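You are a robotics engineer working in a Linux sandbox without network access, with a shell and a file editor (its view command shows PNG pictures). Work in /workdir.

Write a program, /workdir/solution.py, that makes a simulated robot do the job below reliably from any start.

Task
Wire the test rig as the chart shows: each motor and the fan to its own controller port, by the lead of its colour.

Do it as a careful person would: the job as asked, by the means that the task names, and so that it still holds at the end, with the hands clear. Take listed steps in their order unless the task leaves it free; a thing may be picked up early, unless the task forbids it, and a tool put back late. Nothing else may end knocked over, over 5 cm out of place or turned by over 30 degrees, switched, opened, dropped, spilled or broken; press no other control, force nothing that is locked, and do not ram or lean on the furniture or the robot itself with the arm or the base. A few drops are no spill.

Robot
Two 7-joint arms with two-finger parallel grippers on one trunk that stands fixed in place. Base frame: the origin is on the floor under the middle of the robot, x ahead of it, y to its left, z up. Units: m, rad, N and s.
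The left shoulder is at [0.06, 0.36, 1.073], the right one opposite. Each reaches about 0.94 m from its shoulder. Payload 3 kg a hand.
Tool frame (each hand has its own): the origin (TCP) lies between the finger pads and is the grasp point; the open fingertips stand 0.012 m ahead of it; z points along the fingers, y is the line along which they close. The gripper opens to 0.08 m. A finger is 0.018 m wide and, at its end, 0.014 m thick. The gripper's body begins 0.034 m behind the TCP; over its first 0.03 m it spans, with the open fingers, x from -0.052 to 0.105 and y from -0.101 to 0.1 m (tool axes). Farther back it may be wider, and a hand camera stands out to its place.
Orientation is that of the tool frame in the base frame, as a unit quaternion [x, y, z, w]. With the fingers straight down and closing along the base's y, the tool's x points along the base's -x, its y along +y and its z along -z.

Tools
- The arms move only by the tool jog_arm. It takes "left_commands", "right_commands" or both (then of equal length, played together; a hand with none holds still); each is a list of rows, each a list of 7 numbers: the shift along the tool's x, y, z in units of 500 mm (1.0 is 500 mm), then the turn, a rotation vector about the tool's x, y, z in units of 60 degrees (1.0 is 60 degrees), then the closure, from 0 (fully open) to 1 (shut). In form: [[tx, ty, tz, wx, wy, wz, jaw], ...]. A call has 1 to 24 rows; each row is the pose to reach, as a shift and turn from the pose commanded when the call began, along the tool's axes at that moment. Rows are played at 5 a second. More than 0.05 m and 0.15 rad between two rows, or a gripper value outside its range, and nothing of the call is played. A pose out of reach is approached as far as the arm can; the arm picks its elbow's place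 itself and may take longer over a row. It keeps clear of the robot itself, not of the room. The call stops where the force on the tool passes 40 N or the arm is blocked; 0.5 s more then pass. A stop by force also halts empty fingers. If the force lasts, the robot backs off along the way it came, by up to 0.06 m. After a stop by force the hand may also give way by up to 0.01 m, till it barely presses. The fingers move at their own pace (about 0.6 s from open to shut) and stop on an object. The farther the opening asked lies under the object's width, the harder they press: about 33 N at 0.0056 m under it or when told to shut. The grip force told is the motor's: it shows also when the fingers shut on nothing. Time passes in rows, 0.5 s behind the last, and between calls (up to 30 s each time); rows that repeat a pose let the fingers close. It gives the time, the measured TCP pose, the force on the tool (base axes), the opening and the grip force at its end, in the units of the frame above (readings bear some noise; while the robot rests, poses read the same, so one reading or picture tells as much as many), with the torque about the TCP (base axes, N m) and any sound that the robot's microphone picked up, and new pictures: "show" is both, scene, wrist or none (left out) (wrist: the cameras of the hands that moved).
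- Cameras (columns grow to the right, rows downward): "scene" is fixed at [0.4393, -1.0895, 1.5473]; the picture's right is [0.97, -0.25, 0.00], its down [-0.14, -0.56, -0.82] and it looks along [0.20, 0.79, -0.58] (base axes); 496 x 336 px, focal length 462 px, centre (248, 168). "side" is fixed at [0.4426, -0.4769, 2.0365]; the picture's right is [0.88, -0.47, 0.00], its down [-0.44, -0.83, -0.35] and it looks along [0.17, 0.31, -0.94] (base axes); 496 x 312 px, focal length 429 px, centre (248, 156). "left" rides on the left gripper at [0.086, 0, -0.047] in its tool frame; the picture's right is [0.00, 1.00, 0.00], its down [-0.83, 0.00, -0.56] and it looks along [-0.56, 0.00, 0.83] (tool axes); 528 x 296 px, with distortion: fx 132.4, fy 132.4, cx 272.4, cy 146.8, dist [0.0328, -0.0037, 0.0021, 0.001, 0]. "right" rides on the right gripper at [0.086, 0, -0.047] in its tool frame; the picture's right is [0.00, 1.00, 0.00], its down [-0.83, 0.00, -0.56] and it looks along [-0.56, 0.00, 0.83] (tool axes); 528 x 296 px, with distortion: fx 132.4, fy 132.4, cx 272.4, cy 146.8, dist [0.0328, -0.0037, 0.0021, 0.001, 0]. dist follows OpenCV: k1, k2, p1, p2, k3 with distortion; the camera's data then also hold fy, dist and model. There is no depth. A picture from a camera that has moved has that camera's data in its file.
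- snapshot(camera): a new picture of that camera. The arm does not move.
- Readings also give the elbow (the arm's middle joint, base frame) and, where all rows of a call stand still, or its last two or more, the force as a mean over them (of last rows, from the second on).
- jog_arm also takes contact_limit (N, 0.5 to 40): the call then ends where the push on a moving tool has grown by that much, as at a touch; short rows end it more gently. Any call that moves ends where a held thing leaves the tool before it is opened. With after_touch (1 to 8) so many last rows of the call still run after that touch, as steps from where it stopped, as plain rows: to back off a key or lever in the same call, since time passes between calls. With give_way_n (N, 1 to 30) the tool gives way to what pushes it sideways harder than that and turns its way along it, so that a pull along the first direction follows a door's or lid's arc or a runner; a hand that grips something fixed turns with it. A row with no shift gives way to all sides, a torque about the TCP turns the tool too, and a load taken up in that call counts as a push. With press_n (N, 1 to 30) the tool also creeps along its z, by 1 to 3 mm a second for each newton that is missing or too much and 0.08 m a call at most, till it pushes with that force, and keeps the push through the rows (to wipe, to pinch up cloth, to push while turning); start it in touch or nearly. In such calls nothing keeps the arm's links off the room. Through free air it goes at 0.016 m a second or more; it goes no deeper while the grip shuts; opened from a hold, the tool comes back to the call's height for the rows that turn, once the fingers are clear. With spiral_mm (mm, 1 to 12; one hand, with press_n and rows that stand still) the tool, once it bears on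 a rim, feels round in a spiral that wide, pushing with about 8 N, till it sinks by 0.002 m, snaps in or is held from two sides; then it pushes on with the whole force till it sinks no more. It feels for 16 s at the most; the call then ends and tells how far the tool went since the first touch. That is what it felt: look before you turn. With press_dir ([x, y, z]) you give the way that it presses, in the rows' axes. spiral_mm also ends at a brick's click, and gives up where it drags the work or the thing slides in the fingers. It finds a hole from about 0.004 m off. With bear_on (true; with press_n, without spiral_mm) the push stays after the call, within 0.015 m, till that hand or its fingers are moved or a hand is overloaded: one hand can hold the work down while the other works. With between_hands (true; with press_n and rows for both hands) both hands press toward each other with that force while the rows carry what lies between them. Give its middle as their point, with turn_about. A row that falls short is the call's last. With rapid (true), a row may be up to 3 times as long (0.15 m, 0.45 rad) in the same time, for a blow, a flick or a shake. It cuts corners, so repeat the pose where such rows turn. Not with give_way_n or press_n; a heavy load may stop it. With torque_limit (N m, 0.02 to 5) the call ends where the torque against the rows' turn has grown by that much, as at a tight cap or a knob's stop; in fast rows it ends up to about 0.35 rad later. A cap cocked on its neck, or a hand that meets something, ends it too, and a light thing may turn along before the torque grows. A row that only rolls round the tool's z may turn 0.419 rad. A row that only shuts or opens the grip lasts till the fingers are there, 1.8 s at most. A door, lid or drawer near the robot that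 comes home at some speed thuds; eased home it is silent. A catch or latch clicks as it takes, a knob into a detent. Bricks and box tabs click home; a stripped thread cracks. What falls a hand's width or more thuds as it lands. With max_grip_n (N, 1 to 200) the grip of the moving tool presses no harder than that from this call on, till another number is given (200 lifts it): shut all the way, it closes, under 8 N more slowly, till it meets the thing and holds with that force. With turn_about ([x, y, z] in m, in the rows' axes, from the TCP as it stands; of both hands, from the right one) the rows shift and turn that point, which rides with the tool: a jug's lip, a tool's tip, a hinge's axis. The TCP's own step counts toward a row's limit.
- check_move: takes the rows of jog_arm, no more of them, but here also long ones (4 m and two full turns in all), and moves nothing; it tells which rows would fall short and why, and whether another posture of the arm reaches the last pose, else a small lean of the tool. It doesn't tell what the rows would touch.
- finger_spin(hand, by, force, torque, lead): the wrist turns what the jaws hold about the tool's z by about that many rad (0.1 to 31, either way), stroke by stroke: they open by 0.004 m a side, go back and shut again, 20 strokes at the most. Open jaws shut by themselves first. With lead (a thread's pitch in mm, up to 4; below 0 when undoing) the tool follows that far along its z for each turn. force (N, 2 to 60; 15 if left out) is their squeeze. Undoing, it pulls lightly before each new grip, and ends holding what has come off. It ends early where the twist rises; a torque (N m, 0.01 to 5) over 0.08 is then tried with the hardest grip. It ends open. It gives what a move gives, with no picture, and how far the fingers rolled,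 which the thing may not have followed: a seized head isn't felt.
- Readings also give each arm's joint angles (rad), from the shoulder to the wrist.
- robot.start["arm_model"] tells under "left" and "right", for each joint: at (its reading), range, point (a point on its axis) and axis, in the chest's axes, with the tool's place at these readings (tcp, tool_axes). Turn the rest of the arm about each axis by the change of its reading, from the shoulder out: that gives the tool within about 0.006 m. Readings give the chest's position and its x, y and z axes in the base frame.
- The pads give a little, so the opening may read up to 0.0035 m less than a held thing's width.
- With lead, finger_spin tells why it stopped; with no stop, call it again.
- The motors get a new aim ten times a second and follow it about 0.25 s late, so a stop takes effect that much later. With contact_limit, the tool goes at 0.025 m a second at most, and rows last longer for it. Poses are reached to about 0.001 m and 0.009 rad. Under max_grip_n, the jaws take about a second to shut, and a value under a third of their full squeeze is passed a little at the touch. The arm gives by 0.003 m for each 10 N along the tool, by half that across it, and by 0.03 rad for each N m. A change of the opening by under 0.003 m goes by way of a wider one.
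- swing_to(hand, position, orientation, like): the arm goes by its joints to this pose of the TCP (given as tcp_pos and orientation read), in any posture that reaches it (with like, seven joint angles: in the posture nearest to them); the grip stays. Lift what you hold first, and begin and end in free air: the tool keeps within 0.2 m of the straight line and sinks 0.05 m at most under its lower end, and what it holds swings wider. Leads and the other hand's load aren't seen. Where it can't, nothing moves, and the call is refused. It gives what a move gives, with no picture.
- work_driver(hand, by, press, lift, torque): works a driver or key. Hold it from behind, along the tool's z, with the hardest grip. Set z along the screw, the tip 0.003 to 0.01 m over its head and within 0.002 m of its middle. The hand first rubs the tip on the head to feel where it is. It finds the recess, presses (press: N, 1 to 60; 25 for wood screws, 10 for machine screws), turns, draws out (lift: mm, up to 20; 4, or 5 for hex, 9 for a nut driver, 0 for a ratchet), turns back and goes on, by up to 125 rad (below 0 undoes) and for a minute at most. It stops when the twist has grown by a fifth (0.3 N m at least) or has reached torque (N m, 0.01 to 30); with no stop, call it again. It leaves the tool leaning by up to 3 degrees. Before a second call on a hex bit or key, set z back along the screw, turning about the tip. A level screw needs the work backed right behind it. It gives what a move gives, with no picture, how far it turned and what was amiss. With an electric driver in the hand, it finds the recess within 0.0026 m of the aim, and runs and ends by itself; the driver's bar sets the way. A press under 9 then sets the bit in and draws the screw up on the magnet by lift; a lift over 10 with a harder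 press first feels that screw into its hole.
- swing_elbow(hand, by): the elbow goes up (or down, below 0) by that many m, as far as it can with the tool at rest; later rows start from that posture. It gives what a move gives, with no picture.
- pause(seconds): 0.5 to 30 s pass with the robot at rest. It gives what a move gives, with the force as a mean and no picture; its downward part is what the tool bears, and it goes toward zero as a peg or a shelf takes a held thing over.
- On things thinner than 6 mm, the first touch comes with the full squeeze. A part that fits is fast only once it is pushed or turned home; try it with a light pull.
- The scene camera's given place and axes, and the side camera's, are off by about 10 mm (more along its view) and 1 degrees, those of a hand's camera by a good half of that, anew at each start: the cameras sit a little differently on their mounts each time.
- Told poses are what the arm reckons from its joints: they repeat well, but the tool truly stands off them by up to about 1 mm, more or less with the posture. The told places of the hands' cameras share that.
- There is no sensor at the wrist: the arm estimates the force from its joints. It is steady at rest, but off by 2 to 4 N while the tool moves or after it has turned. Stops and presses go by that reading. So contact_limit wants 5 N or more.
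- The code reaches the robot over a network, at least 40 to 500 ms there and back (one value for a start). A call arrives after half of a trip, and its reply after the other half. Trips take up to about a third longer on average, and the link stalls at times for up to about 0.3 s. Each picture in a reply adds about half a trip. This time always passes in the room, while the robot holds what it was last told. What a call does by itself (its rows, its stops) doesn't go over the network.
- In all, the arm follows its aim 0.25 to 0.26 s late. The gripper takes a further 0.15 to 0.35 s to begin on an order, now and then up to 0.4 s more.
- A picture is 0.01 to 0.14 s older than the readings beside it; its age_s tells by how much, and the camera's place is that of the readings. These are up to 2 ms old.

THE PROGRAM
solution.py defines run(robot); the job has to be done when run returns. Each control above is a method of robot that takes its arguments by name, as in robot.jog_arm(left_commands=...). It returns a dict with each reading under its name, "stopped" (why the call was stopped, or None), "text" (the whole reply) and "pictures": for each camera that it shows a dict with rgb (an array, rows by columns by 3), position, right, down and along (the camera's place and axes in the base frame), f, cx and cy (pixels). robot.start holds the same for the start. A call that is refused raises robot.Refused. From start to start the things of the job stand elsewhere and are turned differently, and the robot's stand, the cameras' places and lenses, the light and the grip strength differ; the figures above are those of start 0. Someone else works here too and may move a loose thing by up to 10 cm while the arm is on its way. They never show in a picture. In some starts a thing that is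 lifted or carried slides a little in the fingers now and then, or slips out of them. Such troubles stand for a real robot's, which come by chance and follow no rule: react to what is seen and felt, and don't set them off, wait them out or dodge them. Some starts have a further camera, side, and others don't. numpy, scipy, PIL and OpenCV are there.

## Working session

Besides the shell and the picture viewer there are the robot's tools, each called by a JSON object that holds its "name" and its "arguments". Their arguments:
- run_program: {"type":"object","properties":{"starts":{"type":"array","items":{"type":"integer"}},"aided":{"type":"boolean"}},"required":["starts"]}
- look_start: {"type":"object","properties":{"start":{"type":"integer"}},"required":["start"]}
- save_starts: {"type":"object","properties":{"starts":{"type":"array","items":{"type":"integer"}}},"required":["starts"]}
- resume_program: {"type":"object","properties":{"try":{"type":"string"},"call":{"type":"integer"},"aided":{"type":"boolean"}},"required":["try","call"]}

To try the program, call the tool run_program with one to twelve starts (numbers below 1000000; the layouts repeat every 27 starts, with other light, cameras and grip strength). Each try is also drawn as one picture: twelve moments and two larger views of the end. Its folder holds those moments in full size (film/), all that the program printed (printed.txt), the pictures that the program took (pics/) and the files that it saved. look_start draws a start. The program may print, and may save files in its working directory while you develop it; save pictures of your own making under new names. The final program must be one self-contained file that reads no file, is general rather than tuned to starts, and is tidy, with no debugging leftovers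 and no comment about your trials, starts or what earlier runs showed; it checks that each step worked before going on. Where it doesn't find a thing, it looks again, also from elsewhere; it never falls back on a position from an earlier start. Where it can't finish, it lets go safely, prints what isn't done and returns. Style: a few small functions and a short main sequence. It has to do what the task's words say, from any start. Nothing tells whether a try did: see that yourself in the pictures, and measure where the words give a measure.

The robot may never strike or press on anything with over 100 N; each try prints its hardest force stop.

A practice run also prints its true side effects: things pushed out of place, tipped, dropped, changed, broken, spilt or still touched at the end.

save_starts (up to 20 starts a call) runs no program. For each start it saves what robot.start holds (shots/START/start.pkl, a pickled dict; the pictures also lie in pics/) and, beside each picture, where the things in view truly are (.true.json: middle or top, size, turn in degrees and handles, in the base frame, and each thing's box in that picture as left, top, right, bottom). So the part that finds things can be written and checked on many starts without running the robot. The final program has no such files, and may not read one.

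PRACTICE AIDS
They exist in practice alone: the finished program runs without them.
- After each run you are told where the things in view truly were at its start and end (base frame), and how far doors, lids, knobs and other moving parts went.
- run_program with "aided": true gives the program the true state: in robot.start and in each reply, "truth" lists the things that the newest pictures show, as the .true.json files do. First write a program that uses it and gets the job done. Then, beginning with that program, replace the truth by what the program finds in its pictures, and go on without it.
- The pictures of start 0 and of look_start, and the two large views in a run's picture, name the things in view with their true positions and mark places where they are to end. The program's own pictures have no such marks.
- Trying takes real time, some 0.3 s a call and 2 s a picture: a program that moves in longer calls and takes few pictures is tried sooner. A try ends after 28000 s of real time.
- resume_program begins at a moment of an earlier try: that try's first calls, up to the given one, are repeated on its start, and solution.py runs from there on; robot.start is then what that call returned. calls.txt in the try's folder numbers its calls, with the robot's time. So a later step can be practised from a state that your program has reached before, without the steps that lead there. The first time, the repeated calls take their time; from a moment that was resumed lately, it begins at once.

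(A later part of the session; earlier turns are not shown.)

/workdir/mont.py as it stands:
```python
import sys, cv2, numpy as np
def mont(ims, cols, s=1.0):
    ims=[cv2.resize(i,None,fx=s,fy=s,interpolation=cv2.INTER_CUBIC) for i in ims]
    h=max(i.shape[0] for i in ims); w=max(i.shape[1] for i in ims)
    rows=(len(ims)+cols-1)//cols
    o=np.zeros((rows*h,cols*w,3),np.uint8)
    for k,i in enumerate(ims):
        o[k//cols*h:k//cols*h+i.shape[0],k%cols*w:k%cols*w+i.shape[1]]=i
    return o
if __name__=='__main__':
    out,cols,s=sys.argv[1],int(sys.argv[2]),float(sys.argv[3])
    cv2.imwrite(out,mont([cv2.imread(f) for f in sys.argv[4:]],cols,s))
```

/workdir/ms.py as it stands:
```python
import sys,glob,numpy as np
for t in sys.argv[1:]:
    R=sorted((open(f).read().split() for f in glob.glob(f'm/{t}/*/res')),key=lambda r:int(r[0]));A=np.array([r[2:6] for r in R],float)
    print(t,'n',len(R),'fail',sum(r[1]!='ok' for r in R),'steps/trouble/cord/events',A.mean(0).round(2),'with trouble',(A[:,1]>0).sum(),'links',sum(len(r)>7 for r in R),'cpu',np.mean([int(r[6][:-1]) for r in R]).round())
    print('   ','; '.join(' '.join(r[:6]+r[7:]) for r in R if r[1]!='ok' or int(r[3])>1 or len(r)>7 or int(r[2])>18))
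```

```bash
cd /workdir && cat src/70_plan.py src/90_job.py
```

```text
# ---------------------------------------------------------------- planning

FINGERTIPS = lattice([-0.009, 0.009], [-0.022, 0.022], [0.012])
HAND = np.concatenate([lattice([-0.009, 0, 0.009], np.linspace(-0.025, 0.025, 7), [0.012, 0.004, -0.004, -0.012]),
                       lattice([-0.021, 0, 0.021], np.linspace(-0.102, 0.102, 21), [-0.034, -0.05]),
                       lattice([-0.052], [-0.03, 0, 0.03], [-0.05]),
                       lattice([0.072, 0.108], [-0.022, 0.022], [-0.04])])
STANCES = [(0, TILT, 0), (0, 0, 0), (np.pi, 0, 0), (0, TILT, -0.2), (0, TILT, 0.2)]    # yaw, tilt, roll
SKEWS = (0, -0.2, 0.2, -0.4, 0.4)
ENTRIES = [(0, 0), (0, 0.02), (0, -0.02), (-0.025, 0), (0, 0.035), (0, -0.035), (-0.03, 0.025), (-0.03, -0.025),
           (-0.045, 0)]


W_LINK, W_LOOP, W_TOP, W_ASIDE, W_START, W_TWIST, W_GAP, W_NEAR, W_LACK = 30, 1.0, 3.0, 1.3, 2.0, 20, 1.0, 5, 8


def grip_pose(clearance, yaw=0.0, tilt=TILT, roll=0.0):
    """The hand in the frame of a plug, with the fingertips that far over the bench."""
    hand = hand_pose([-0.0095 * np.sin(tilt), 0, 0], yaw, tilt, roll)
    return hand.shifted((clearance - PLUG_HEIGHT / 2 - hand.place(FINGERTIPS)[:, 2].min()) * UP)


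# The hold that puts a plug in; its fingertips pass over a cord that lies beside the plug.
HOLD = grip_pose(0.0045)


class Grip:
    """A way to take a plug, by its body or by the cord that far behind its middle.

    Fingers that are set askew turn the plug into line as they shut. Where other cords hang over the
    place, the fingers come down at an entry beside it and go in low. They leave low too: by the entry,
    or else by a pull that draws the plug out from under those cords."""

    def __init__(self, plug, place, behind=0.0, stance=STANCES[0], skew=0.0, entry=(0, 0), pull=0.0):
        self.by_cord = behind > 0
        self.can_plug_in = not self.by_cord and stance == STANCES[0]
        hold = grip_pose(0.0015 if self.by_cord or stance[2] else 0.0045, *stance)
        self.hand = place @ Pose(R=turn(skew * UP)) @ hold
        self.hold = hold.shifted([-behind, 0, 0])
        self.opening = (0.013 if self.by_cord else 0.022) + 0.02 * abs(skew)
        self.entry = turn((place.yaw + skew) * UP) @ [*entry, 0]
        self.exit = pull * (place.p - plug.p) * [1, 1, 0] / behind if pull else self.entry
        self.skim = 0.012 * (1 + abs(place.R[2, 0])) if entry[1] else 0.003
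        self.way_in = [self.hand.shifted(self.skim * UP + by) for by in (self.entry, 0)]
        self.way_out = [self.hand.shifted(0.003 * UP + by) for by in (0, self.exit)] if pull else self.way_in[::-1]
        self.load = np.linspace(place.p, plug.place([PLUG_NOSE - 0.004, 0, 0]), 12)
        self.effort = (5 * behind + abs(skew) + 6 * np.hypot(*entry) + 3 * pull
                       + 0.1 * stance[0] + 0.5 * (TILT - stance[1]) + 3 * abs(stance[2]))

    def clutter(self, others):
        """How much the other leads, given as points, are in the way of the fingers and of what they lift."""
        tips = self.hand.place(FINGERTIPS)
        sole = Pose([*tips.mean(0)[:2], tips[:, 2].min()], turn(self.hand.yaw * UP))
        size = np.array([0.013, self.opening / 2 + 0.016])
        at_grip, at_entry, at_exit = (np.clip((size - abs(sole.local(others - by)[:, :2])).min(1) / 0.005, 0, 1)
                                      for by in (0, self.entry, 0.7 * self.exit))
        gaps = np.linalg.norm(((others - self.exit)[:, None] - self.load)[..., :2], axis=2).min(1)
        rise = others[:, 2] - sole.p[2]
        pinched = np.interp(rise, [-0.002, 0.002, self.skim + 0.002, self.skim + 0.005], [0.1, 1, 1, 0.1])
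        return (0.04 * at_grip @ pinched + 0.03 * at_entry @ (rise > self.skim - 0.002) + 0.005 * at_exit @ (rise > 0)
                + 0.05 * np.sum((gaps < 0.009) & (others[:, 2] > self.load[:, 2].mean())))


def grip_places(rig, errand, trace, others):
    """Places to take a lead: the pose, the distance behind the plug's middle, the pull that frees
    the plug from the cords that cross over the lead, and whether any cross over it farther back."""
    offsets = others[:, None] - trace
    under = np.flatnonzero(((np.linalg.norm(offsets[..., :2], axis=2) < 0.003) & (offsets[..., 2] > 0.004)).any(0))
    yield errand.plug, 0, 0, np.any(under > 45)
    for k in (50, 60, 70, 85, 105, 125, 145):
        if k + 10 < len(trace):
            dx, dy, _ = trace[k - 5] - trace[k + 5]
            place = Pose([*trace[k, :2], max(rig.rest_z, trace[k, 2] - 0.002)], turn(np.arctan2(dy, dx) * UP))
            behind = 0.001 * k - PLUG_NOSE
            slack = max(0, CORD_LENGTH + 0.01 - behind - np.linalg.norm(place.p - errand.partner.p))
            yield place, behind, min(0.001 * max(under[under < k] + 10, default=0), slack), np.any(under > k)


def grips_on(views, rig, errand, linking):
    """Cost and grip for each sensible way to take the plug that the views show.

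    Lifting a lead that passes under another one farther back links the two, which costs that much."""
    trace = trace_lead(views, rig, errand.colour, errand.plug)
    others = other_leads(views, rig, errand.colour, errand.plug)
    DBG['others'] = others  # DBG
    for (place, behind, pull, links), stance, skew in product(grip_places(rig, errand, trace, others), STANCES, SKEWS):
        least = np.inf
        for entry in ENTRIES:
            grip = Grip(errand.plug, place, behind, stance, skew * (1.8 if behind else 1), entry, pull)
            clutter = grip.clutter(others)
            if clutter < least:
                yield grip.effort + clutter + linking * links, grip
            least = min(least, clutter)
            if clutter < 0.1:
                break


def can_visit(arm, filled, *hands):
    """Whether the arm can come down to each of these poses in turn without touching the rig."""
    if any(arm.rig.hits(hand.place(HAND), filled, 0.003).any() for hand in hands):
        return False
    path = [pose for hand in hands for pose in (hand.shifted(LIFT), hand, hand.shifted(LIFT))]
    return arm.linkage.follow(arm.joints, *path) is not None


def cord_between(first, second):
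    """Points along the cord of a lead whose plugs have these poses, and the length that it lacks."""
    t = np.linspace(0, 1, 40)[:, None]
    weights = np.hstack([(1 - t) ** 3, 3 * t * (1 - t) ** 2, 3 * t * t * (1 - t), t ** 3])
    curves = [weights @ np.r_[first.place([[-PLUG_NOSE, 0, 0], [-reach, 0, 0]]),
                              second.place([[-reach, 0, 0], [-PLUG_NOSE, 0, 0]])]
              for reach in np.arange(0.08, 0.3, 0.01)]
    spare = CORD_LENGTH - np.linalg.norm(np.diff(curves, axis=1), axis=2).sum(1)
    return curves[abs(spare).argmin()], max(0, -spare[0])


@cache
def loop_of(rig, colour):
    """The outline from above of the loop that a lead makes when it is wired."""
    first, second = (rig.seats[number] for number in rig.pair(colour))
    points = [first.place([0.05, 0, 0]), *cord_between(first, second)[0], second.place([0.05, 0, 0])]
    return np.float32([point[:2] for point in points])


def enclosure(rig, colour, plug):
    """From 0 to 1, how far a plug on the bench lies within a lead's loop."""
    ends = plug.place([[-PLUG_NOSE, 0, 0], [PLUG_NOSE, 0, 0]])[:, :2]
    return np.interp(max(cv2.pointPolygonTest(loop_of(rig, colour), end, True) for end in ends), [-0.025, 0.015], [0, 1])


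def link_cost(rig, colour, other):
    """Two linked leads pull on each other the harder, the farther apart their sockets are."""
    first, second = (rig.along[list(rig.pair(name))] for name in (colour, other))
    return W_LINK * max(0, first.min() - second.max(), second.min() - first.max())


def hindrance(rig, colour, plug, other):
    """How bad it is to wire the other lead while a plug of this colour lies there."""
    return enclosure(rig, other, plug) * (W_LOOP + link_cost(rig, colour, other))


class Errand:
    """A loose plug, its socket, the pose of the lead's other plug and the side of it that this one is for."""

    def __init__(self, colour, plug, socket, partner, side):
        self.colour, self.plug, self.socket, self.partner, self.side = colour, plug, socket, partner, side
        self.lies_on, self.aside = set(), False

    def twist(self, place):
        """How much too near the other plug, or how far past it, this place would bring the plug."""
        return max(0, 0.08 + self.side * place.local(self.partner.p)[1])

    def hinders(self, rig, other):
        return (other != self.colour) * (hindrance(rig, self.colour, self.plug, other) + W_TOP * (other in self.lies_on))


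def errands_for(rig, filled, colour, plugs):
    """Pair the loose plugs of a lead with its empty sockets, left with left."""
    pair = rig.pair(colour)
    leftward = sum((plug.R[:, 1] for plug in plugs), rig.frame.R[:, 1])
    plugs = sorted(plugs, key=lambda plug: -plug.p @ leftward)
    ends = plugs + [rig.seats[number] for number in pair & filled]
    return [Errand(colour, plug, socket, partner, 1 if socket == min(pair) else -1)
            for plug, socket, partner in zip(plugs, sorted(pair - filled), ends[::-1])]


def is_blocked(rig, errand, errands):
    """Whether another loose plug lies so near the socket that it could not be taken afterwards."""
    seat = rig.seats[errand.socket]
    return any(np.linalg.norm(seat.local(other.plug.p)[:2] / [0.06, 0.04]) < 1
               for other in errands if other is not errand)


def resting_places(rig, errand, views, used, unwired):
    """Spots for the plug, the best first: beside the lead's other plug, not yet used, free of cords
    and out of the way of the leads that are to be wired before it."""
    room = lattice(np.arange(-0.045, 0.03, 0.003), np.arange(-0.024, 0.025, 0.003), [0.004])
    beside = rig.frame.local(errand.partner.p)[1] + 0.11 * errand.side
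    wanted = np.clip(rig.along[errand.socket], beside - 0.03, beside + 0.03)
    spots = []
    for back, aside in product(np.arange(0, 0.1, 0.015), np.arange(-0.15, 0.151, 0.015)):
        spot = Pose([*rig.frame.place([-0.08 - back, wanted + aside, 0])[:2], rig.rest_z + 0.002], rig.frame.R)
        cord, lack = cord_between(spot, errand.partner)
        points = np.r_[spot.place(room), np.linspace(cord[:19], cord[1:20], 8).reshape(-1, 3)]
        clutter = np.mean([view.shows(set(HUES) - {errand.colour}, points) for view in views])
        way = np.hypot(back, aside) + 0.3 * np.linalg.norm(spot.p - errand.plug.p)
        way += 0.04 * sum(np.linalg.norm(spot.p - other.p) < 0.025 for other in used)
        nuisance = sum(hindrance(rig, errand.colour, spot, other.colour)
                       + W_TOP * (nearest_pair(np.r_[[spot.p], cord[:20]], other.trace[::4])[0] < 0.012) for other in unwired)
        spots.append((0.7 * clutter + 3 * (lack + errand.twist(spot)) + way + 0.05 * nuisance, spot))
    return [spot for _, spot in sorted(spots, key=lambda pair: pair[0])]


# ---------------------------------------------------------------- the job

# Places (x, y outwards) to look from, one after the other, and the least score of a plug seen by then.
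LOOKOUTS = [(0.63, 0.17, 1.2), (0.56, 0.20, 1.2), (0.66, 0.13, 1.2), (0.62, 0.36, 1.2), (0.59, 0.13, 0.95)]
MOST_STEPS = 36


class Job:
    """What is known of the wiring so far, and the choice of the next thing to do."""

    def __init__(self, arms):
        self.arms, self.rig = arms, arms[0].rig
        self.filled, self.latched = set(), set()
        self.views, self.errands = [], []
        self.tries, self.bad_hands, self.laid_ready = [], [], None
        self.used_spots = {socket: [] for socket in range(len(self.rig.seats))}

    def look_over(self):
        """Find the filled sockets and the loose plugs, from further places while one is missing."""
        self.views, sightings = [], {colour: [] for colour in HUES}
        for x, y, least_score in LOOKOUTS:
            for arm in self.arms:
                arm.move(watch_pose(arm, x, y))
                self.views.append(arm.look())
            self.filled = filled_sockets(self.views, self.rig) & set(self.tries)
            self.errands = []
            for colour in HUES:
                for view in self.views[-2:]:
                    sightings[colour] += loose_plugs(view, self.rig, self.filled | self.latched, colour)
                plugs = best_plugs(sightings[colour], len(self.rig.pair(colour) - self.filled), least_score)
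                self.errands += errands_for(self.rig, self.filled, colour, plugs)
            note('LOOK filled', sorted(self.filled), [(e.colour[0], e.socket, show(e.plug, 1)) for e in self.errands]); audit(self.errands)
            if len(self.errands) + len(self.filled) == len(self.rig.seats):
                break
            note('   MISSING', set(range(10)) - self.filled - {e.socket for e in self.errands})
        self.latched = self.still_latched()
        for errand in self.errands:
            errand.trace = trace_lead(self.views[:2], self.rig, errand.colour, errand.plug)
        for upper, lower in product(self.errands, self.errands):
            if upper.colour != lower.colour and lies_on(self.views[:2], upper.trace, lower.trace):
                upper.lies_on.add(lower.colour)

    def still_latched(self):
        """A pop that no emptied socket accounts for leaves every latch in doubt."""
        pops = sum(arm.pops for arm in self.arms)
        for arm in self.arms:
            arm.pops = 0
        return self.latched & self.filled if pops <= len(self.latched - self.filled) else set()

    def view_of(self, errand):
        return min(self.views, key=lambda view: np.linalg.norm(view.camera.p - errand.plug.p))

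    def rivals(self, errand):
        return [other for other in self.errands if other.colour != errand.colour]

    def obstacles(self, colour):
        return sum(errand.hinders(self.rig, colour) for errand in self.errands)

    def cost(self, errand, aside):
        """How ill advised it is to plug this plug in now, or to lay it aside."""
        rig, rivals = self.rig, self.rivals(errand)
        cost = (5 * covering(self.view_of(errand), errand.colour, errand.plug)
                + 0.25 * self.tries.count(errand.socket) ** 2)
        seat = rig.seats[errand.socket]
        if aside:
            left_over = [self.obstacles(colour) - errand.hinders(rig, colour)
                         for colour in {other.colour for other in rivals} if errand.hinders(rig, colour) > 0.5]
            return (cost + W_ASIDE + 0.3 * min(left_over, default=30) + 2 * len(self.used_spots[errand.socket])
                    + W_TOP * sum(errand.colour in other.lies_on for other in rivals)
                    + 10 * max(0, 0.12 + seat.local(errand.plug.p)[0]))
        cord, lack = cord_between(seat, errand.partner)
        gaps = np.array([nearest_pair(cord[:, :2], other.plug.p[None, :2])[0] for other in rivals])
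        return (cost + self.obstacles(errand.colour) - 0.3 * len(errand.lies_on)
                + W_LACK * lack + W_TWIST * errand.twist(seat) + W_GAP * np.exp(-(gaps / 0.03) ** 2).sum()
                + W_NEAR * (errand.partner.p - errand.plug.p) @ seat.R[:, 0]
                + 5 * is_blocked(rig, errand, self.errands) - W_START * len(rig.pair(errand.colour) & self.filled)
                - 1.0 * (errand.socket == self.laid_ready))

    def find_spot(self, arm, errand, grip):
        """A spot on the bench where the arm can lay the plug down with this grip, or None."""
        first = self.rivals(errand) if errand.aside else []
        spots = resting_places(arm.rig, errand, self.views[:2], self.used_spots[errand.socket], first)
        for spot, share in product(spots[:1] + spots[5:60:10], (0.2, 0.5, 0.75)):
            spot = spot.nudged([0, 0, 0, 0, 0, share * errand.plug.yaw])
            if can_visit(arm, self.filled, grip.hand, spot @ grip.hold):
                return spot
        return None

    def plan(self, arm, errand, views):
        """A cost, a grip, and either None if the plug goes straight in or else a spot to lay it."""
        seated = arm.rig.seats[errand.socket] @ HOLD
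        link = sum(enclosure(self.rig, colour, errand.plug) * link_cost(self.rig, errand.colour, colour)
                   for colour in HUES if self.rig.pair(colour) <= self.filled)
        options = []
        for cost, grip in grips_on(views, arm.rig, errand, 1.5 * link):
            failures = sum(np.linalg.norm(grip.hand.p - hand.p) < 0.008 for hand in self.bad_hands)
            options.append((cost + failures + 0.7 * (not errand.aside and not grip.can_plug_in), grip))
        reachable = ((cost, grip) for cost, grip in sorted(options, key=lambda option: option[0])
                     if can_visit(arm, self.filled, grip.way_in[0], grip.hand, grip.way_out[-1]))
        for cost, grip in islice(reachable, 12):
            if not errand.aside and grip.can_plug_in and can_visit(arm, self.filled, grip.hand, seated):
                return cost, grip, None
            spot = self.find_spot(arm, errand, grip)
            if spot is not None:
                return cost + 1, grip, spot
        return np.inf, None, None

    def choose(self):
        for errand, aside in sorted(product(self.errands, (False, True)), key=lambda choice: self.cost(*choice)):
            errand.aside = aside
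            middle = errand.plug.p[1] + self.rig.seats[errand.socket].p[1]
            costs = [self.plan(arm, errand, [self.view_of(errand)])[0] - 2 * arm.side * middle for arm in self.arms]
            if min(costs) < np.inf:
                return self.arms[np.argmin(costs)], errand
        raise Trouble("no loose plug is in sight and within reach")

    def attend(self, arm, errand):
        """Put the plug in, or else lay it down out of the way or where that can be done next time."""
        errand.aside and note('   ASIDE')  # DBG
        views = close_views(arm, errand.plug)
        errand.plug = measure_plug(views, arm.rig, self.filled, errand.colour, errand.plug.p)
        c, grip, spot = self.plan(arm, errand, views)
        if grip is None:
            raise Trouble(f"the {errand.colour} plug cannot be gripped")
        note('   GRIP', 'c%.2f e%.2f k%.2f' % (c, grip.effort, grip.clutter(DBG['others'])), 'yaw%.0f' % np.degrees(grip.hand.yaw), 'cord%.0f' % (grip.hold.p[0] * 1e3) if grip.by_cord else '', 'entry%s' % (grip.entry[:2] * 1e3).round() if grip.entry.any() else '', 'PULL%s' % (grip.exit[:2] * 1e3).round() if grip.exit is not grip.entry else '', 'STAGE ' + show(spot, 1) if spot else '')
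        self.bad_hands.append(grip.hand)
        take(arm, grip)
        self.bad_hands.pop()
        if holds(arm, PLUG_HEIGHT):
            note('   TIP OVER')
            tip_over(arm, (-1) ** self.tries.count(errand.socket))
            return
        lift_out(arm, grip)
        if spot is not None:
            self.lay_ready(arm, errand, grip, spot)
            self.laid_ready = None if errand.aside else errand.socket
        elif plug_in(arm, errand):
            self.latched.add(errand.socket)
            note('   OK')
        else:
            note('   NOT IN')
            self.lay_ready(arm, errand, grip, self.find_spot(arm, errand, grip) or errand.plug)

    def lay_ready(self, arm, errand, grip, spot):
        lay_down(arm, spot @ grip.hold)
        self.used_spots[errand.socket].append(spot)
        self.laid_ready = errand.socket

    @contextmanager
    def turn_of(self, arm, socket):
        """Clear the way for one arm's work on a socket, and bring it back empty-handed whatever happens."""
        note('STEP', arm.name, self.rig.colours[socket], socket, 't', arm.reply['time_s'], [(e.socket, ''.join(c[0] for c in e.lies_on), round(float(self.cost(e, False)), 1), round(float(self.cost(e, True)), 1)) for e in self.errands])
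        self.tries.append(socket)
        self.laid_ready = None
        for other in set(self.arms) - {arm}:
            other.move(park_pose(other))
        try:
            yield
        except Trouble as trouble:
            note('   TROUBLE', trouble)
            let_go_safely(arm)
        tell(self.rig.colours[socket])
        arm.move(arm.pose.shifted(0.035 * UP), watch_pose(arm))
        if abs(arm.joints - arm.posture).max() > 0.15:
            arm.swing(watch_pose(arm), arm.posture)

    def step(self):
        for socket in self.filled - self.latched:
            arm = max(self.arms, key=lambda arm: arm.side * self.rig.seats[socket].p[1])
            with self.turn_of(arm, socket):
                reseat(arm, socket)
                self.latched.add(socket)
                note('   RESEATED')
            return
        arm, errand = self.choose()
        with self.turn_of(arm, errand.socket):
            self.attend(arm, errand)

    def undone(self):
        return [colour for colour in HUES if self.rig.pair(colour) - self.latched]


@spied
def run(robot):
    arms = [Arm(robot, "left"), Arm(robot, "right")]
    undone = list(HUES)
    try:
        boot(robot, arms) or survey(robot, arms)
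        job = Job(arms)
        keep(job)
        job.look_over()
        while undone := job.undone():
            if len(job.tries) >= MOST_STEPS:
                raise Trouble("too many tries have failed")
            job.step()
            job.look_over()
        note('END', len(job.tries))
    except (Trouble, robot.Refused) as trouble:
        print(f"Not wired: {', '.join(undone)} ({trouble}).")
        note('GAVE UP', undone, trouble)
    for arm in arms:
        arm.move(park_pose(arm))
```

```bash
cd /workdir; cat bg.sh; ls m m/b 2>/dev/null | head -30; cat m/b.log | tail; ps aux | grep -E "mr.py|bg.sh" | head
```

```text
#!/bin/bash
# bg.sh TAG FIRST LAST [overrides]
cd /workdir; T=$1; A=$2; B=$3; shift 3; rm -rf m/$T; mkdir -p m/$T; cp -r ${SRC:-src} m/$T/src
python mr.py m/$T/src $T $A-$B:2 "$@" & python mr.py m/$T/src $T $((A+1))-$B:2 "$@"; wait; python ms.py $T
m:
a
a.log
b
b.log
dbg.pkl
log.pkl
prof
t
v3

m/b:
27
28
src
agent     6033  0.0  0.1   5260  4112 ?        S    01:15   0:00 /bin/bash ./bg.sh b 27 126
agent     6095  0.0  0.0   4320  2628 ?        S    01:15   0:00 grep -E mr.py|bg.sh
```

```bash
cd /workdir && cat src/00_head.py src/10_view.py src/20_rig.py src/30_plug.py
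```

```text
"""Wire the test rig: each lead goes from the device to the controller port of its colour."""
from contextlib import contextmanager
from functools import cache
from itertools import islice, product

import cv2
import numpy as np
from scipy.optimize import least_squares
from scipy.spatial.transform import Rotation

# Hue ranges (degrees) of the leads and of the labels over their sockets.
HUES = {"red": (340, 9), "blue": (216, 250), "yellow": (36, 66),
        "green": (105, 170), "orange": (10, 33)}

BENCH_Z = 0.74                      # nominal height of the bench top; the survey refines it
SOCKET_RISE = 0.030                 # middle of a socket over the bench
LABEL_RISE = 0.022                  # middle of a label over its socket
SOCKET_SIZE = (0.013, 0.007)
LABEL_SIZE = (0.026, 0.014)
PLUG_WIDTH, PLUG_HEIGHT = 0.016, 0.013
PLUG_NOSE = 0.0205                  # from the middle of a plug to the end of its metal tip
CORD_LENGTH = 0.30
LIFT = np.array([0.0, 0.0, 0.045])  # a plug is carried this far over the bench
TILT = np.radians(25)               # lean of the hand over a plug that it holds
PIXEL_NOISE = 0.08
POSE_NOISE = np.array([0.0002] * 3 + [0.0006] * 3)
UP = np.array([0.0, 0.0, 1.0])


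class Trouble(Exception):
    """A step did not work."""


# ---------------------------------------------------------------- geometry

class Pose:
    """A rigid placement: position p and rotation matrix R."""

    def __init__(self, p=(0, 0, 0), R=None):
        self.p = np.array(p, float)
        self.R = np.eye(3) if R is None else np.array(R, float)

    def __matmul__(self, other):
        return Pose(self.place(other.p), self.R @ other.R)

    def place(self, points):
        return np.asarray(points, float) @ self.R.T + self.p

    def local(self, points):
        return (np.asarray(points, float) - self.p) @ self.R

    def inverse(self):
        return Pose(-self.p @ self.R, self.R.T)

    def shifted(self, by):
        return Pose(self.p + by, self.R)

    def nudged(self, step):
        """The pose after a shift (first three) and a turn (last three) in its own axes."""
        return self @ Pose(step[:3], turn(step[3:6]))

    def step_to(self, other):
        return np.r_[self.local(other.p), Rotation.from_matrix(self.R.T @ other.R).as_rotvec()]

    @property
    def yaw(self):
        return np.arctan2(self.R[1, 0], self.R[0, 0])


def turn(vector):
    return cv2.Rodrigues(np.array(vector, float))[0]


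# ---------------------------------------------------------------- pictures

def to_hsv(rgb):
    return cv2.cvtColor(cv2.GaussianBlur(np.float32(rgb), (0, 0), 0.6), cv2.COLOR_RGB2HSV)


def colour_masks(hsv, vivid):
    """Where the picture has each lead's colour; blue must be more vivid than the blue bench around it."""
    hue, saturation, value = cv2.split(hsv)
    hue -= (abs(hue - 45) < 20) * np.interp(value, [0.9, 1], [0, 7])        # glare turns orange yellowish
    bench = (abs(hue - 210) < 20) & (saturation > 0.12) & (value > 0.2)
    bench &= saturation < np.median(np.r_[saturation[bench], 0.35]) + 0.1
    share, total = (cv2.blur(np.float32(image), (61, 61)) for image in (bench, bench * saturation))
    floors = {"blue": (total + 0.0035) / (share + 0.01) + 0.15}
    return {colour: np.uint8(((hue - low) % 360 < (high - low) % 360) & (value > 0.12)
                             & (saturation > floors.get(colour, vivid)))
            for colour, (low, high) in HUES.items()}


class View:
    """A picture with its camera; mount corrects the camera's told place."""

    def __init__(self, picture, mount=np.zeros(6)):
        self.rgb = picture["rgb"].astype(np.float32) / 255
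        axes = np.array([picture["right"], picture["down"], picture["along"]]).T
        self.told = Pose(picture["position"], Rotation.from_matrix(axes).as_matrix())
        self.camera = self.told.nudged(mount)
        self.focal = np.array([picture["f"], picture.get("fy", picture["f"])])
        self.centre = np.array([picture["cx"], picture["cy"]]) - 0.5
        self.dist = np.array(picture.get("dist", np.zeros(5)), float)
        self.hsv = to_hsv(self.rgb)
        self.masks = colour_masks(self.hsv, 0.35)

    def project(self, points, camera=None):
        q = (camera or self.camera).local(points)
        depth = np.maximum(q[..., 2], 1e-3)
        x, y = q[..., 0] / depth, q[..., 1] / depth
        k1, k2, p1, p2, k3 = self.dist
        r = np.minimum(x * x + y * y, 6)
        gain = 1 + r * (k1 + r * (k2 + r * k3))
        bent = [x * gain + 2 * p1 * x * y + p2 * (r + 2 * x * x),
                y * gain + 2 * p2 * x * y + p1 * (r + 2 * y * y)]
        return np.stack(bent, -1) * self.focal + self.centre

    def rays(self, pixels):
        scaled = (np.reshape(pixels, (-1, 1, 2)) - self.centre) / self.focal
        flat = cv2.undistortPoints(scaled, np.eye(3), self.dist).reshape(-1, 2)
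        return np.c_[flat, np.ones(len(flat))] @ self.camera.R.T

    def at_height(self, pixels, z):
        rays = self.rays(pixels)
        return self.camera.p + rays * ((z - self.camera.p[2]) / np.minimum(rays[:, 2:], -1e-3))

    def sees(self, points):
        """Which points lie in the picture, above the part that the fingers take up."""
        pixels = self.project(points)
        limit = [self.rgb.shape[1] - 3, self.centre[1] + 0.33 * self.focal[1]]
        return np.all((pixels > 2) & (pixels < limit), axis=-1)

    def sample(self, image, points):
        """The image's values at a grid of points in the room."""
        pixels = self.project(points).astype(np.float32)
        return cv2.remap(image, pixels[..., 0], pixels[..., 1], cv2.INTER_LINEAR)

    def others(self, colour):
        """Where the picture has leads of the other colours, with their blurred edges."""
        mask = np.max([self.masks[other] for other in HUES if other != colour], axis=0)
        return cv2.dilate(cv2.medianBlur(mask, 3), None)

    def lead(self, colour):
        """Where the picture has this lead, also where another one crosses in front of it."""
        others = self.others(colour)
        own = self.masks[colour] & (1 - others)
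        bridged = cv2.morphologyEx(own, cv2.MORPH_CLOSE, cv2.getStructuringElement(cv2.MORPH_ELLIPSE, (21, 21)))
        return np.float32(own | bridged & cv2.dilate(others, None))

    def shows(self, colours, points):
        """Whether the picture has one of the colours at each point."""
        return np.any([self.sample(self.masks[colour], points[None])[0] for colour in colours], axis=0)


# ---------------------------------------------------------------- the rig

class Rig:
    """The row of sockets, numbered from the left, as one arm has measured it."""

    def __init__(self, frame, sockets):
        sockets = sorted(sockets, key=lambda socket: -socket[1])
        self.frame = frame
        self.colours = [colour for colour, _ in sockets]
        self.along = np.array([along for _, along in sockets])
        self.seats = [frame @ Pose([-0.0125, along, 0]) for along in self.along]
        self.rest_z = frame.p[2] - SOCKET_RISE + PLUG_HEIGHT / 2

    def pair(self, colour):
        return {number for number, label in enumerate(self.colours) if label == colour}

    def joined(self, other):
        """This rig with the sockets added that only the other arm has seen."""
        theirs = zip(other.colours, self.frame.local([seat.p for seat in other.seats])[:, 1])
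        added = [(colour, along) for colour, along in theirs if abs(self.along - along).min() > 0.02]
        return Rig(self.frame, list(zip(self.colours, self.along)) + added)

    def hits(self, points, filled, margin=0.0):
        """Which points lie in the rig, in the plugs that fill its sockets, or behind it at the chart."""
        depth, along, rise = np.moveaxis(self.frame.local(points) + [margin, 0, -margin], -1, 0)
        abreast = (along < self.along[0] + 0.025 + margin) & (along > self.along[-1] - 0.025 - margin)
        hit = abreast & (depth > 0) & (rise < np.where(depth < 0.025, 0.046, 0.062)) | (depth > 0.09)
        for number in filled:
            half_width = np.where(depth > -0.026, 0.009, 0.004) + margin
            hit |= (abs(along - self.along[number]) < half_width) & (depth > -0.05) & (abs(rise) < 0.008)
        return hit


def label_masks(view):
    """Colour masks for the labels, which are paler than the leads."""
    white = np.median(np.r_[view.rgb[(view.hsv[..., 1] < 0.17) & (view.hsv[..., 2] > 0.5)], [[1, 1, 1]]], 0)
    return colour_masks(to_hsv(view.rgb * white.mean() / white), 0.24)


def label_sightings(view):
    """Colour and rough place of each label-sized patch of colour on a light grey ground."""
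    grey = (view.hsv[..., 1] < 0.28) & (view.hsv[..., 2] > 0.2)
    masks = label_masks(view)
    for colour, mask in masks.items():
        solid = cv2.morphologyEx(mask, cv2.MORPH_CLOSE, np.ones((3, 9), np.uint8))
        for outline in cv2.findContours(solid, cv2.RETR_EXTERNAL, cv2.CHAIN_APPROX_NONE)[0]:
            rim = view.at_height(outline, BENCH_Z + SOCKET_RISE + LABEL_RISE)
            if len(outline) < 20 or not 0.018 < np.ptp(rim[:, 1]) < 0.06:
                continue
            patch = cv2.drawContours(np.zeros_like(solid), [outline], 0, 1, -1)
            ring = cv2.dilate(patch, None, iterations=3) > cv2.dilate(patch, None, iterations=1)
            strongest = max(masks, key=lambda name: (masks[name] * patch * view.hsv[..., 1] ** 2).sum())
            if grey[ring].mean() > 0.7 and strongest == colour:
                yield colour, rim.mean(0)


def rough_rig(views):
    """The frame of the row of sockets (x into them) and each one's colour and place along it."""
    seen = [sighting for view in views for sighting in label_sightings(view)]
    if len(seen) < 4:
        raise Trouble("the rig's labels are not in view")
    colours, points = np.array([c for c, _ in seen]), np.array([p for _, p in seen])
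    frames = [Pose(p - LABEL_RISE * UP, turn(yaw * UP))
              for p in points for yaw in np.arange(-0.4, 0.41, 0.02)]
    frame = max(frames, key=lambda f: np.exp(-(f.local(points)[:, 0] / 0.006) ** 2).sum())
    depth, along = frame.local(points).T[:2]
    sockets, left = [], abs(depth) < 0.012
    while left.any():
        alike = left & left[:, None] & (colours == colours[:, None]) & (abs(along - along[:, None]) < 0.02)
        group = max(alike, key=np.sum)
        sockets.append((str(colours[group][0]), np.median(along[group])))
        left &= abs(along - sockets[-1][1]) > np.where(colours == sockets[-1][0], 0.06, 0.02)
    return Rig(frame, sockets)


def find_rectangle(view, image, frame, middle, size, reach):
    """Pixel of the middle of a bright rectangle on the rig's face, sought within reach of middle."""
    step, border = 0.0005, 0.003
    half = np.array(size) / 2
    across, rise = (np.arange(-n, n + 1) * step for n in np.rint((half + border + reach) / step))
    y, z = np.meshgrid(across, rise)
    grid = frame.place(middle + np.stack([0 * y, y, z], -1))
    cut = round(reach / step)
    inner = np.s_[cut:-cut, cut:-cut]
    if not view.sees(grid[inner]).all():
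        return None
    shape = np.clip((half[0] - abs(y)) / 0.002 + 0.5, 0, 1) * np.clip((half[1] - abs(z)) / 0.002 + 0.5, 0, 1)
    lettering = np.ones(np.int32(1.2 * half[::-1] / step) | 1)
    solid = cv2.morphologyEx(view.sample(image, grid), cv2.MORPH_CLOSE, lettering)
    match = cv2.matchTemplate(solid, shape[inner].astype(np.float32), cv2.TM_CCOEFF_NORMED)
    row, column = np.unravel_index(match.argmax(), match.shape)
    if match.max() < 0.55 or not (0 < row < 2 * cut and 0 < column < 2 * cut):
        return None
    weight = np.maximum(match - (match.max() - 0.08), 0)
    rows, columns = np.indices(match.shape) - cut
    offset = step * np.array([0, (weight * columns).sum(), (weight * rows).sum()]) / weight.sum()
    return view.project(frame.place(middle + offset))


def rig_marks(view, rig, reach):
    """Rows of (socket number, height over the socket, pixel) for the labels and openings seen."""
    masks, marks = label_masks(view), []
    for number, (colour, along) in enumerate(zip(rig.colours, rig.along)):
        sight = rig.frame.local(view.camera.p) - [0, along, LABEL_RISE]
        if -sight[0] < 0.2 * np.linalg.norm(sight):
            continue
        tint = np.ptp(view.rgb, axis=2) * cv2.dilate(masks[colour], None, iterations=2)
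        wanted = [(LABEL_RISE, tint, LABEL_SIZE)]
        if reach < 0.006:
            wanted.append((0, -view.rgb.mean(2), SOCKET_SIZE))
        for rise, image, size in wanted:
            pixel = find_rectangle(view, image, rig.frame, np.array([0, along, rise]), size, reach)
            if pixel is not None:
                marks.append([number, rise, *pixel])
    return np.reshape(marks, (-1, 4))


def damped(error):
    """Errors in units of their spread, flattened so that outliers count for little."""
    return error / (1 + (error / 2) ** 2) ** 0.35


def adjust(views, marks, rig, mount):
    """Fit the camera's mount, the rig's frame and the sockets' places to the marks of all views."""
    shared = 9 + len(rig.along)

    def unpack(x):
        return x[:6], rig.frame.nudged([x[6], 0, x[7], 0, 0, x[8]]), x[9:shared]

    def misfit(x):
        mount, frame, along = unpack(x)
        parts = [np.r_[mount / [0.005, 0.005, 0.012, 0.012, 0.012, 0.012], (along - rig.along) / 0.05,
                       (frame.p[2] - BENCH_Z - SOCKET_RISE) / 0.001]]
        for view, seen, jitter in zip(views, marks, x[shared:].reshape(-1, 6)):
            points = frame.place(np.c_[0 * seen[:, 0], along[seen[:, 0].astype(int)], seen[:, 1]])
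            error = view.project(points, view.told.nudged(mount + jitter)) - seen[:, 2:]
            parts.append(np.r_[jitter / POSE_NOISE, damped(error.ravel() / 0.15)])
        return parts

    guess = np.r_[mount, 0, 0, 0, rig.along, np.zeros(6 * len(views))]
    row_view = np.concatenate([[k - 1] * len(part) for k, part in enumerate(misfit(guess))])
    column_view = (np.arange(len(guess)) - shared) // 6
    result = least_squares(lambda x: np.concatenate(misfit(x)), guess, x_scale=0.001, max_nfev=20,
                           jac_sparsity=(column_view < 0) | (column_view == row_view[:, None]),
                           tr_options={"atol": 1e-10, "btol": 1e-10, "maxiter": 400})
    DBG['res'] = np.mean(abs(result.fun))  # DBG
    mount, frame, along = unpack(result.x)
    return mount, frame, list(zip(rig.colours, along))


def calibrate(views):
    """The camera's true mount, and the rig with the sockets that this camera has seen well."""
    mount, rig = np.zeros(6), rough_rig(views[1:])
    for reach in (0.02, 0.01, 0.004, 0.003):
        marks = [rig_marks(view, rig, reach) for view in views]
        mount, frame, sockets = adjust(views, marks, rig, mount)
        rig = Rig(frame, sockets)
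        for view in views:
            view.camera = view.told.nudged(mount)
    sightings = np.bincount(np.concatenate(marks)[:, 0].astype(int), minlength=len(sockets))
    DBG['sight'] = sightings  # DBG
    sure = [socket for socket, count in zip(sockets, sightings) if count >= 4]
    if len(sure) < 3:
        raise Trouble("the sockets could not be measured")
    return mount, Rig(frame, sure)


# ---------------------------------------------------------------- plugs

def block(back, front, back_section, front_section):
    """The six faces (corners anticlockwise from outside) of a block that runs along x."""
    corners = np.array([[x, y * width / 2, z * height / 2]
                        for x, (width, height) in ((back, back_section), (front, front_section))
                        for y in (-1, 1) for z in (-1, 1)])
    return corners[[[0, 1, 3, 2], [4, 6, 7, 5], [0, 4, 5, 1], [2, 3, 7, 6], [0, 2, 6, 4], [1, 5, 7, 3]]]


def lattice(xs, ys, zs):
    return np.stack(np.meshgrid(xs, ys, zs, indexing="ij"), -1).reshape(-1, 3)


# A plug's frame: the middle of its coloured body, x towards the metal tip, y across its width.
BODY = block(-0.0125, 0.0125, (PLUG_WIDTH, PLUG_HEIGHT), (PLUG_WIDTH, PLUG_HEIGHT))
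TIP = block(0.0125, PLUG_NOSE, (0.012, 0.0055), (0.012, 0.0055))
BOOT = block(-PLUG_NOSE, -0.0125, (0.005, 0.003), (0.008, 0.005))
FACES = np.concatenate([BODY, TIP, BOOT])


class Patch:
    """The part of a view around a plug, to be compared with drawings of that plug."""

    def __init__(self, view, hidden, plug, blur):
        self.view, self.blur = view, blur
        outline = view.project(plug.place(FACES)).reshape(-1, 2)
        low, high = (outline.min(0) - 8).astype(int), (outline.max(0) + 9).astype(int)
        grid = np.dstack(np.meshgrid(*map(np.arange, low, high))).astype(np.float32)
        self.shape, self.pixels = grid.shape[:2], grid.reshape(-1, 2).T
        rgb = cv2.remap(view.rgb, grid, None, cv2.INTER_NEAREST)
        self.visible = cv2.remap(np.float32(1 - hidden), grid, None, cv2.INTER_NEAREST)[..., None]
        rgb = (rgb - 0.5 * rgb.mean(2, keepdims=True)) * self.visible
        cover = self.cover(plug)
        self.core = cover[:, :12].sum(1) > 0.02
        outside = (cover.sum(1) < 0.02).reshape(*self.shape, 1) * self.visible
        spread = sum(weight * cv2.GaussianBlur(np.dstack([rgb * outside, outside]), (0, 0), sigma)
                     for weight, sigma in ((1, 1.2), (1e-3, 5)))
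        self.ground = (spread[..., :3] / (spread[..., 3:] + 1e-9)).reshape(-1, 3)[self.core]
        self.share = cv2.GaussianBlur(self.visible, (0, 0), blur).reshape(-1, 1)[self.core]
        self.seen = cv2.GaussianBlur(rgb, (0, 0), blur).reshape(-1, 3)[self.core]

    def cover(self, plug):
        """How much of each pixel each face of the plug covers."""
        corners = self.view.project(plug.place(FACES))
        edges = np.roll(corners, -1, 1) - corners
        facing = edges[:, 0, 0] * edges[:, 1, 1] < edges[:, 0, 1] * edges[:, 1, 0]
        inward = edges[facing][..., ::-1] * [1, -1] / np.linalg.norm(edges[facing], axis=2, keepdims=True)
        inside = np.clip(inward @ self.pixels - (inward * corners[facing]).sum(2, keepdims=True), -0.5, 0.5)
        cover = np.zeros((len(FACES), self.pixels.shape[1]), np.float32)
        cover[facing] = np.maximum(inside[:, :2] + inside[:, 2:], 0).prod(1)
        body, tip, boot = cover[:6], cover[6:12], cover[12:]
        for part, in_front in ((tip, facing[1]), (boot, facing[0])):
            near, far = (part, body) if in_front else (body, part)
            far *= np.clip((1 - near.sum(0)) / (far.sum(0) + 1e-6), 0, 1)
        image = cv2.GaussianBlur(cover.T.reshape(*self.shape, -1), (0, 0), 0.55) * self.visible
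        return cv2.GaussianBlur(image, (0, 0), self.blur).reshape(-1, len(FACES))

    def misfit(self, plug):
        """The picture less a drawing of the plug in the colours that suit it best."""
        cover = self.cover(plug)[self.core].astype(float)
        rest = self.seen - (self.share - cover.sum(1, keepdims=True)) * self.ground
        alike = np.kron(np.eye(3), np.eye(6) - 0.99 / 6)
        colours = np.linalg.solve(cover.T @ cover + 0.3 * alike, cover.T @ rest)
        return rest - cover @ colours


def fit_plug(views, colour, guess, spread):
    """The plug's pose that best explains the views, held near the expected one, and its misfit."""
    plug, hidden = guess, [view.others(colour) for view in views]
    for blur in (1.6, 1.6, 1.2, 1.2, 0.8, 0.8, 0.6, 0.6, 0.6):
        rows, errors = [np.diag(1 / spread)], [guess.step_to(plug) / spread]
        misfits = []
        for view, mask in zip(views, hidden):
            patch = Patch(view, mask, plug, blur)
            misfit = patch.misfit(plug)
            size = np.linalg.norm(misfit, axis=1, keepdims=True)
            weight = 1 / (PIXEL_NOISE * np.sqrt(1 + (size / 0.05) ** 2))
            probes = np.diag([0.0003] * 3 + [0.02] * 3)
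            slope = np.array([((patch.misfit(plug.nudged(probe)) - misfit) * weight).ravel() / probe.sum()
                              for probe in probes]).T
            rows.append(slope)
            errors.append((misfit * weight).ravel())
            misfits.append(np.sqrt((size ** 2).sum() / (((patch.seen - patch.share * patch.ground) ** 2).sum() + 1e-6)))
        step = -np.linalg.lstsq(np.concatenate(rows), np.concatenate(errors), rcond=None)[0]
        plug = plug.nudged(1.3 * step / max(1, abs(step / ([0.004] * 3 + [0.15] * 3)).max()))
    return plug, max(misfits)


def plug_candidates(view, colour, height):
    """Places at this height where the picture shows a patch of the colour thicker than a cord."""
    cell = 0.0015
    xs, ys = np.arange(0.42, 0.9, cell), view.camera.p[1] + np.arange(-0.5, 0.5, cell)
    grid = lattice(xs, ys, [height]).reshape(len(xs), len(ys), 3)
    bulk = cv2.GaussianBlur(view.sample(view.lead(colour), grid), (0, 0), 5)
    peaks = (bulk == cv2.dilate(bulk, np.ones((13, 13)))) & (bulk > 0.45) & (bulk < 0.995)
    return [place for place in grid[peaks] if view.sees(place + [[-0.016, 0, 0], [0.016, 0, 0.003]]).all()]


def rough_plug(view, colour, place):
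    """The flat-lying pose near a place that has colour on the body, a bright tip and a dark boot."""
    tint = cv2.GaussianBlur(view.lead(colour), (0, 0), 0.6)
    hidden = view.others(colour)
    bright, light = np.where(hidden, 0.45, view.rgb.min(2)), np.where(hidden, 0.35, view.rgb.max(2))
    probes = [(tint, 1.0, lattice([-0.0105, -0.005, 0, 0.005, 0.0105], [-0.006, 0, 0.006], [0, 0.005])),
              (tint, -1.0, lattice([-0.01, -0.005, 0, 0.005, 0.01], [-0.012, 0.012], [0.002])),
              (bright, 1.5, lattice([0.0165, 0.019], [-0.004, 0, 0.004], [0.003])),
              (light, -0.7, lattice([-0.016, -0.019], [-0.001, 0.001], [0.002]))]
    shifts = place + lattice(*[np.arange(-0.0045, 0.005, 0.0015)] * 2, [0])
    turns = np.array([turn(yaw * UP) for yaw in np.arange(0, 2 * np.pi, 0.13)])
    score = 0
    for image, weight, points in probes:
        grid = (points @ turns.transpose(0, 2, 1))[:, None] + shifts[None, :, None]
        score = score + weight * view.sample(image, grid.reshape(-1, len(points), 3)).mean(1)
    best_turn, best_shift = divmod(score.argmax(), len(shifts))
    return Pose(shifts[best_shift], turns[best_turn]), score.max()
```

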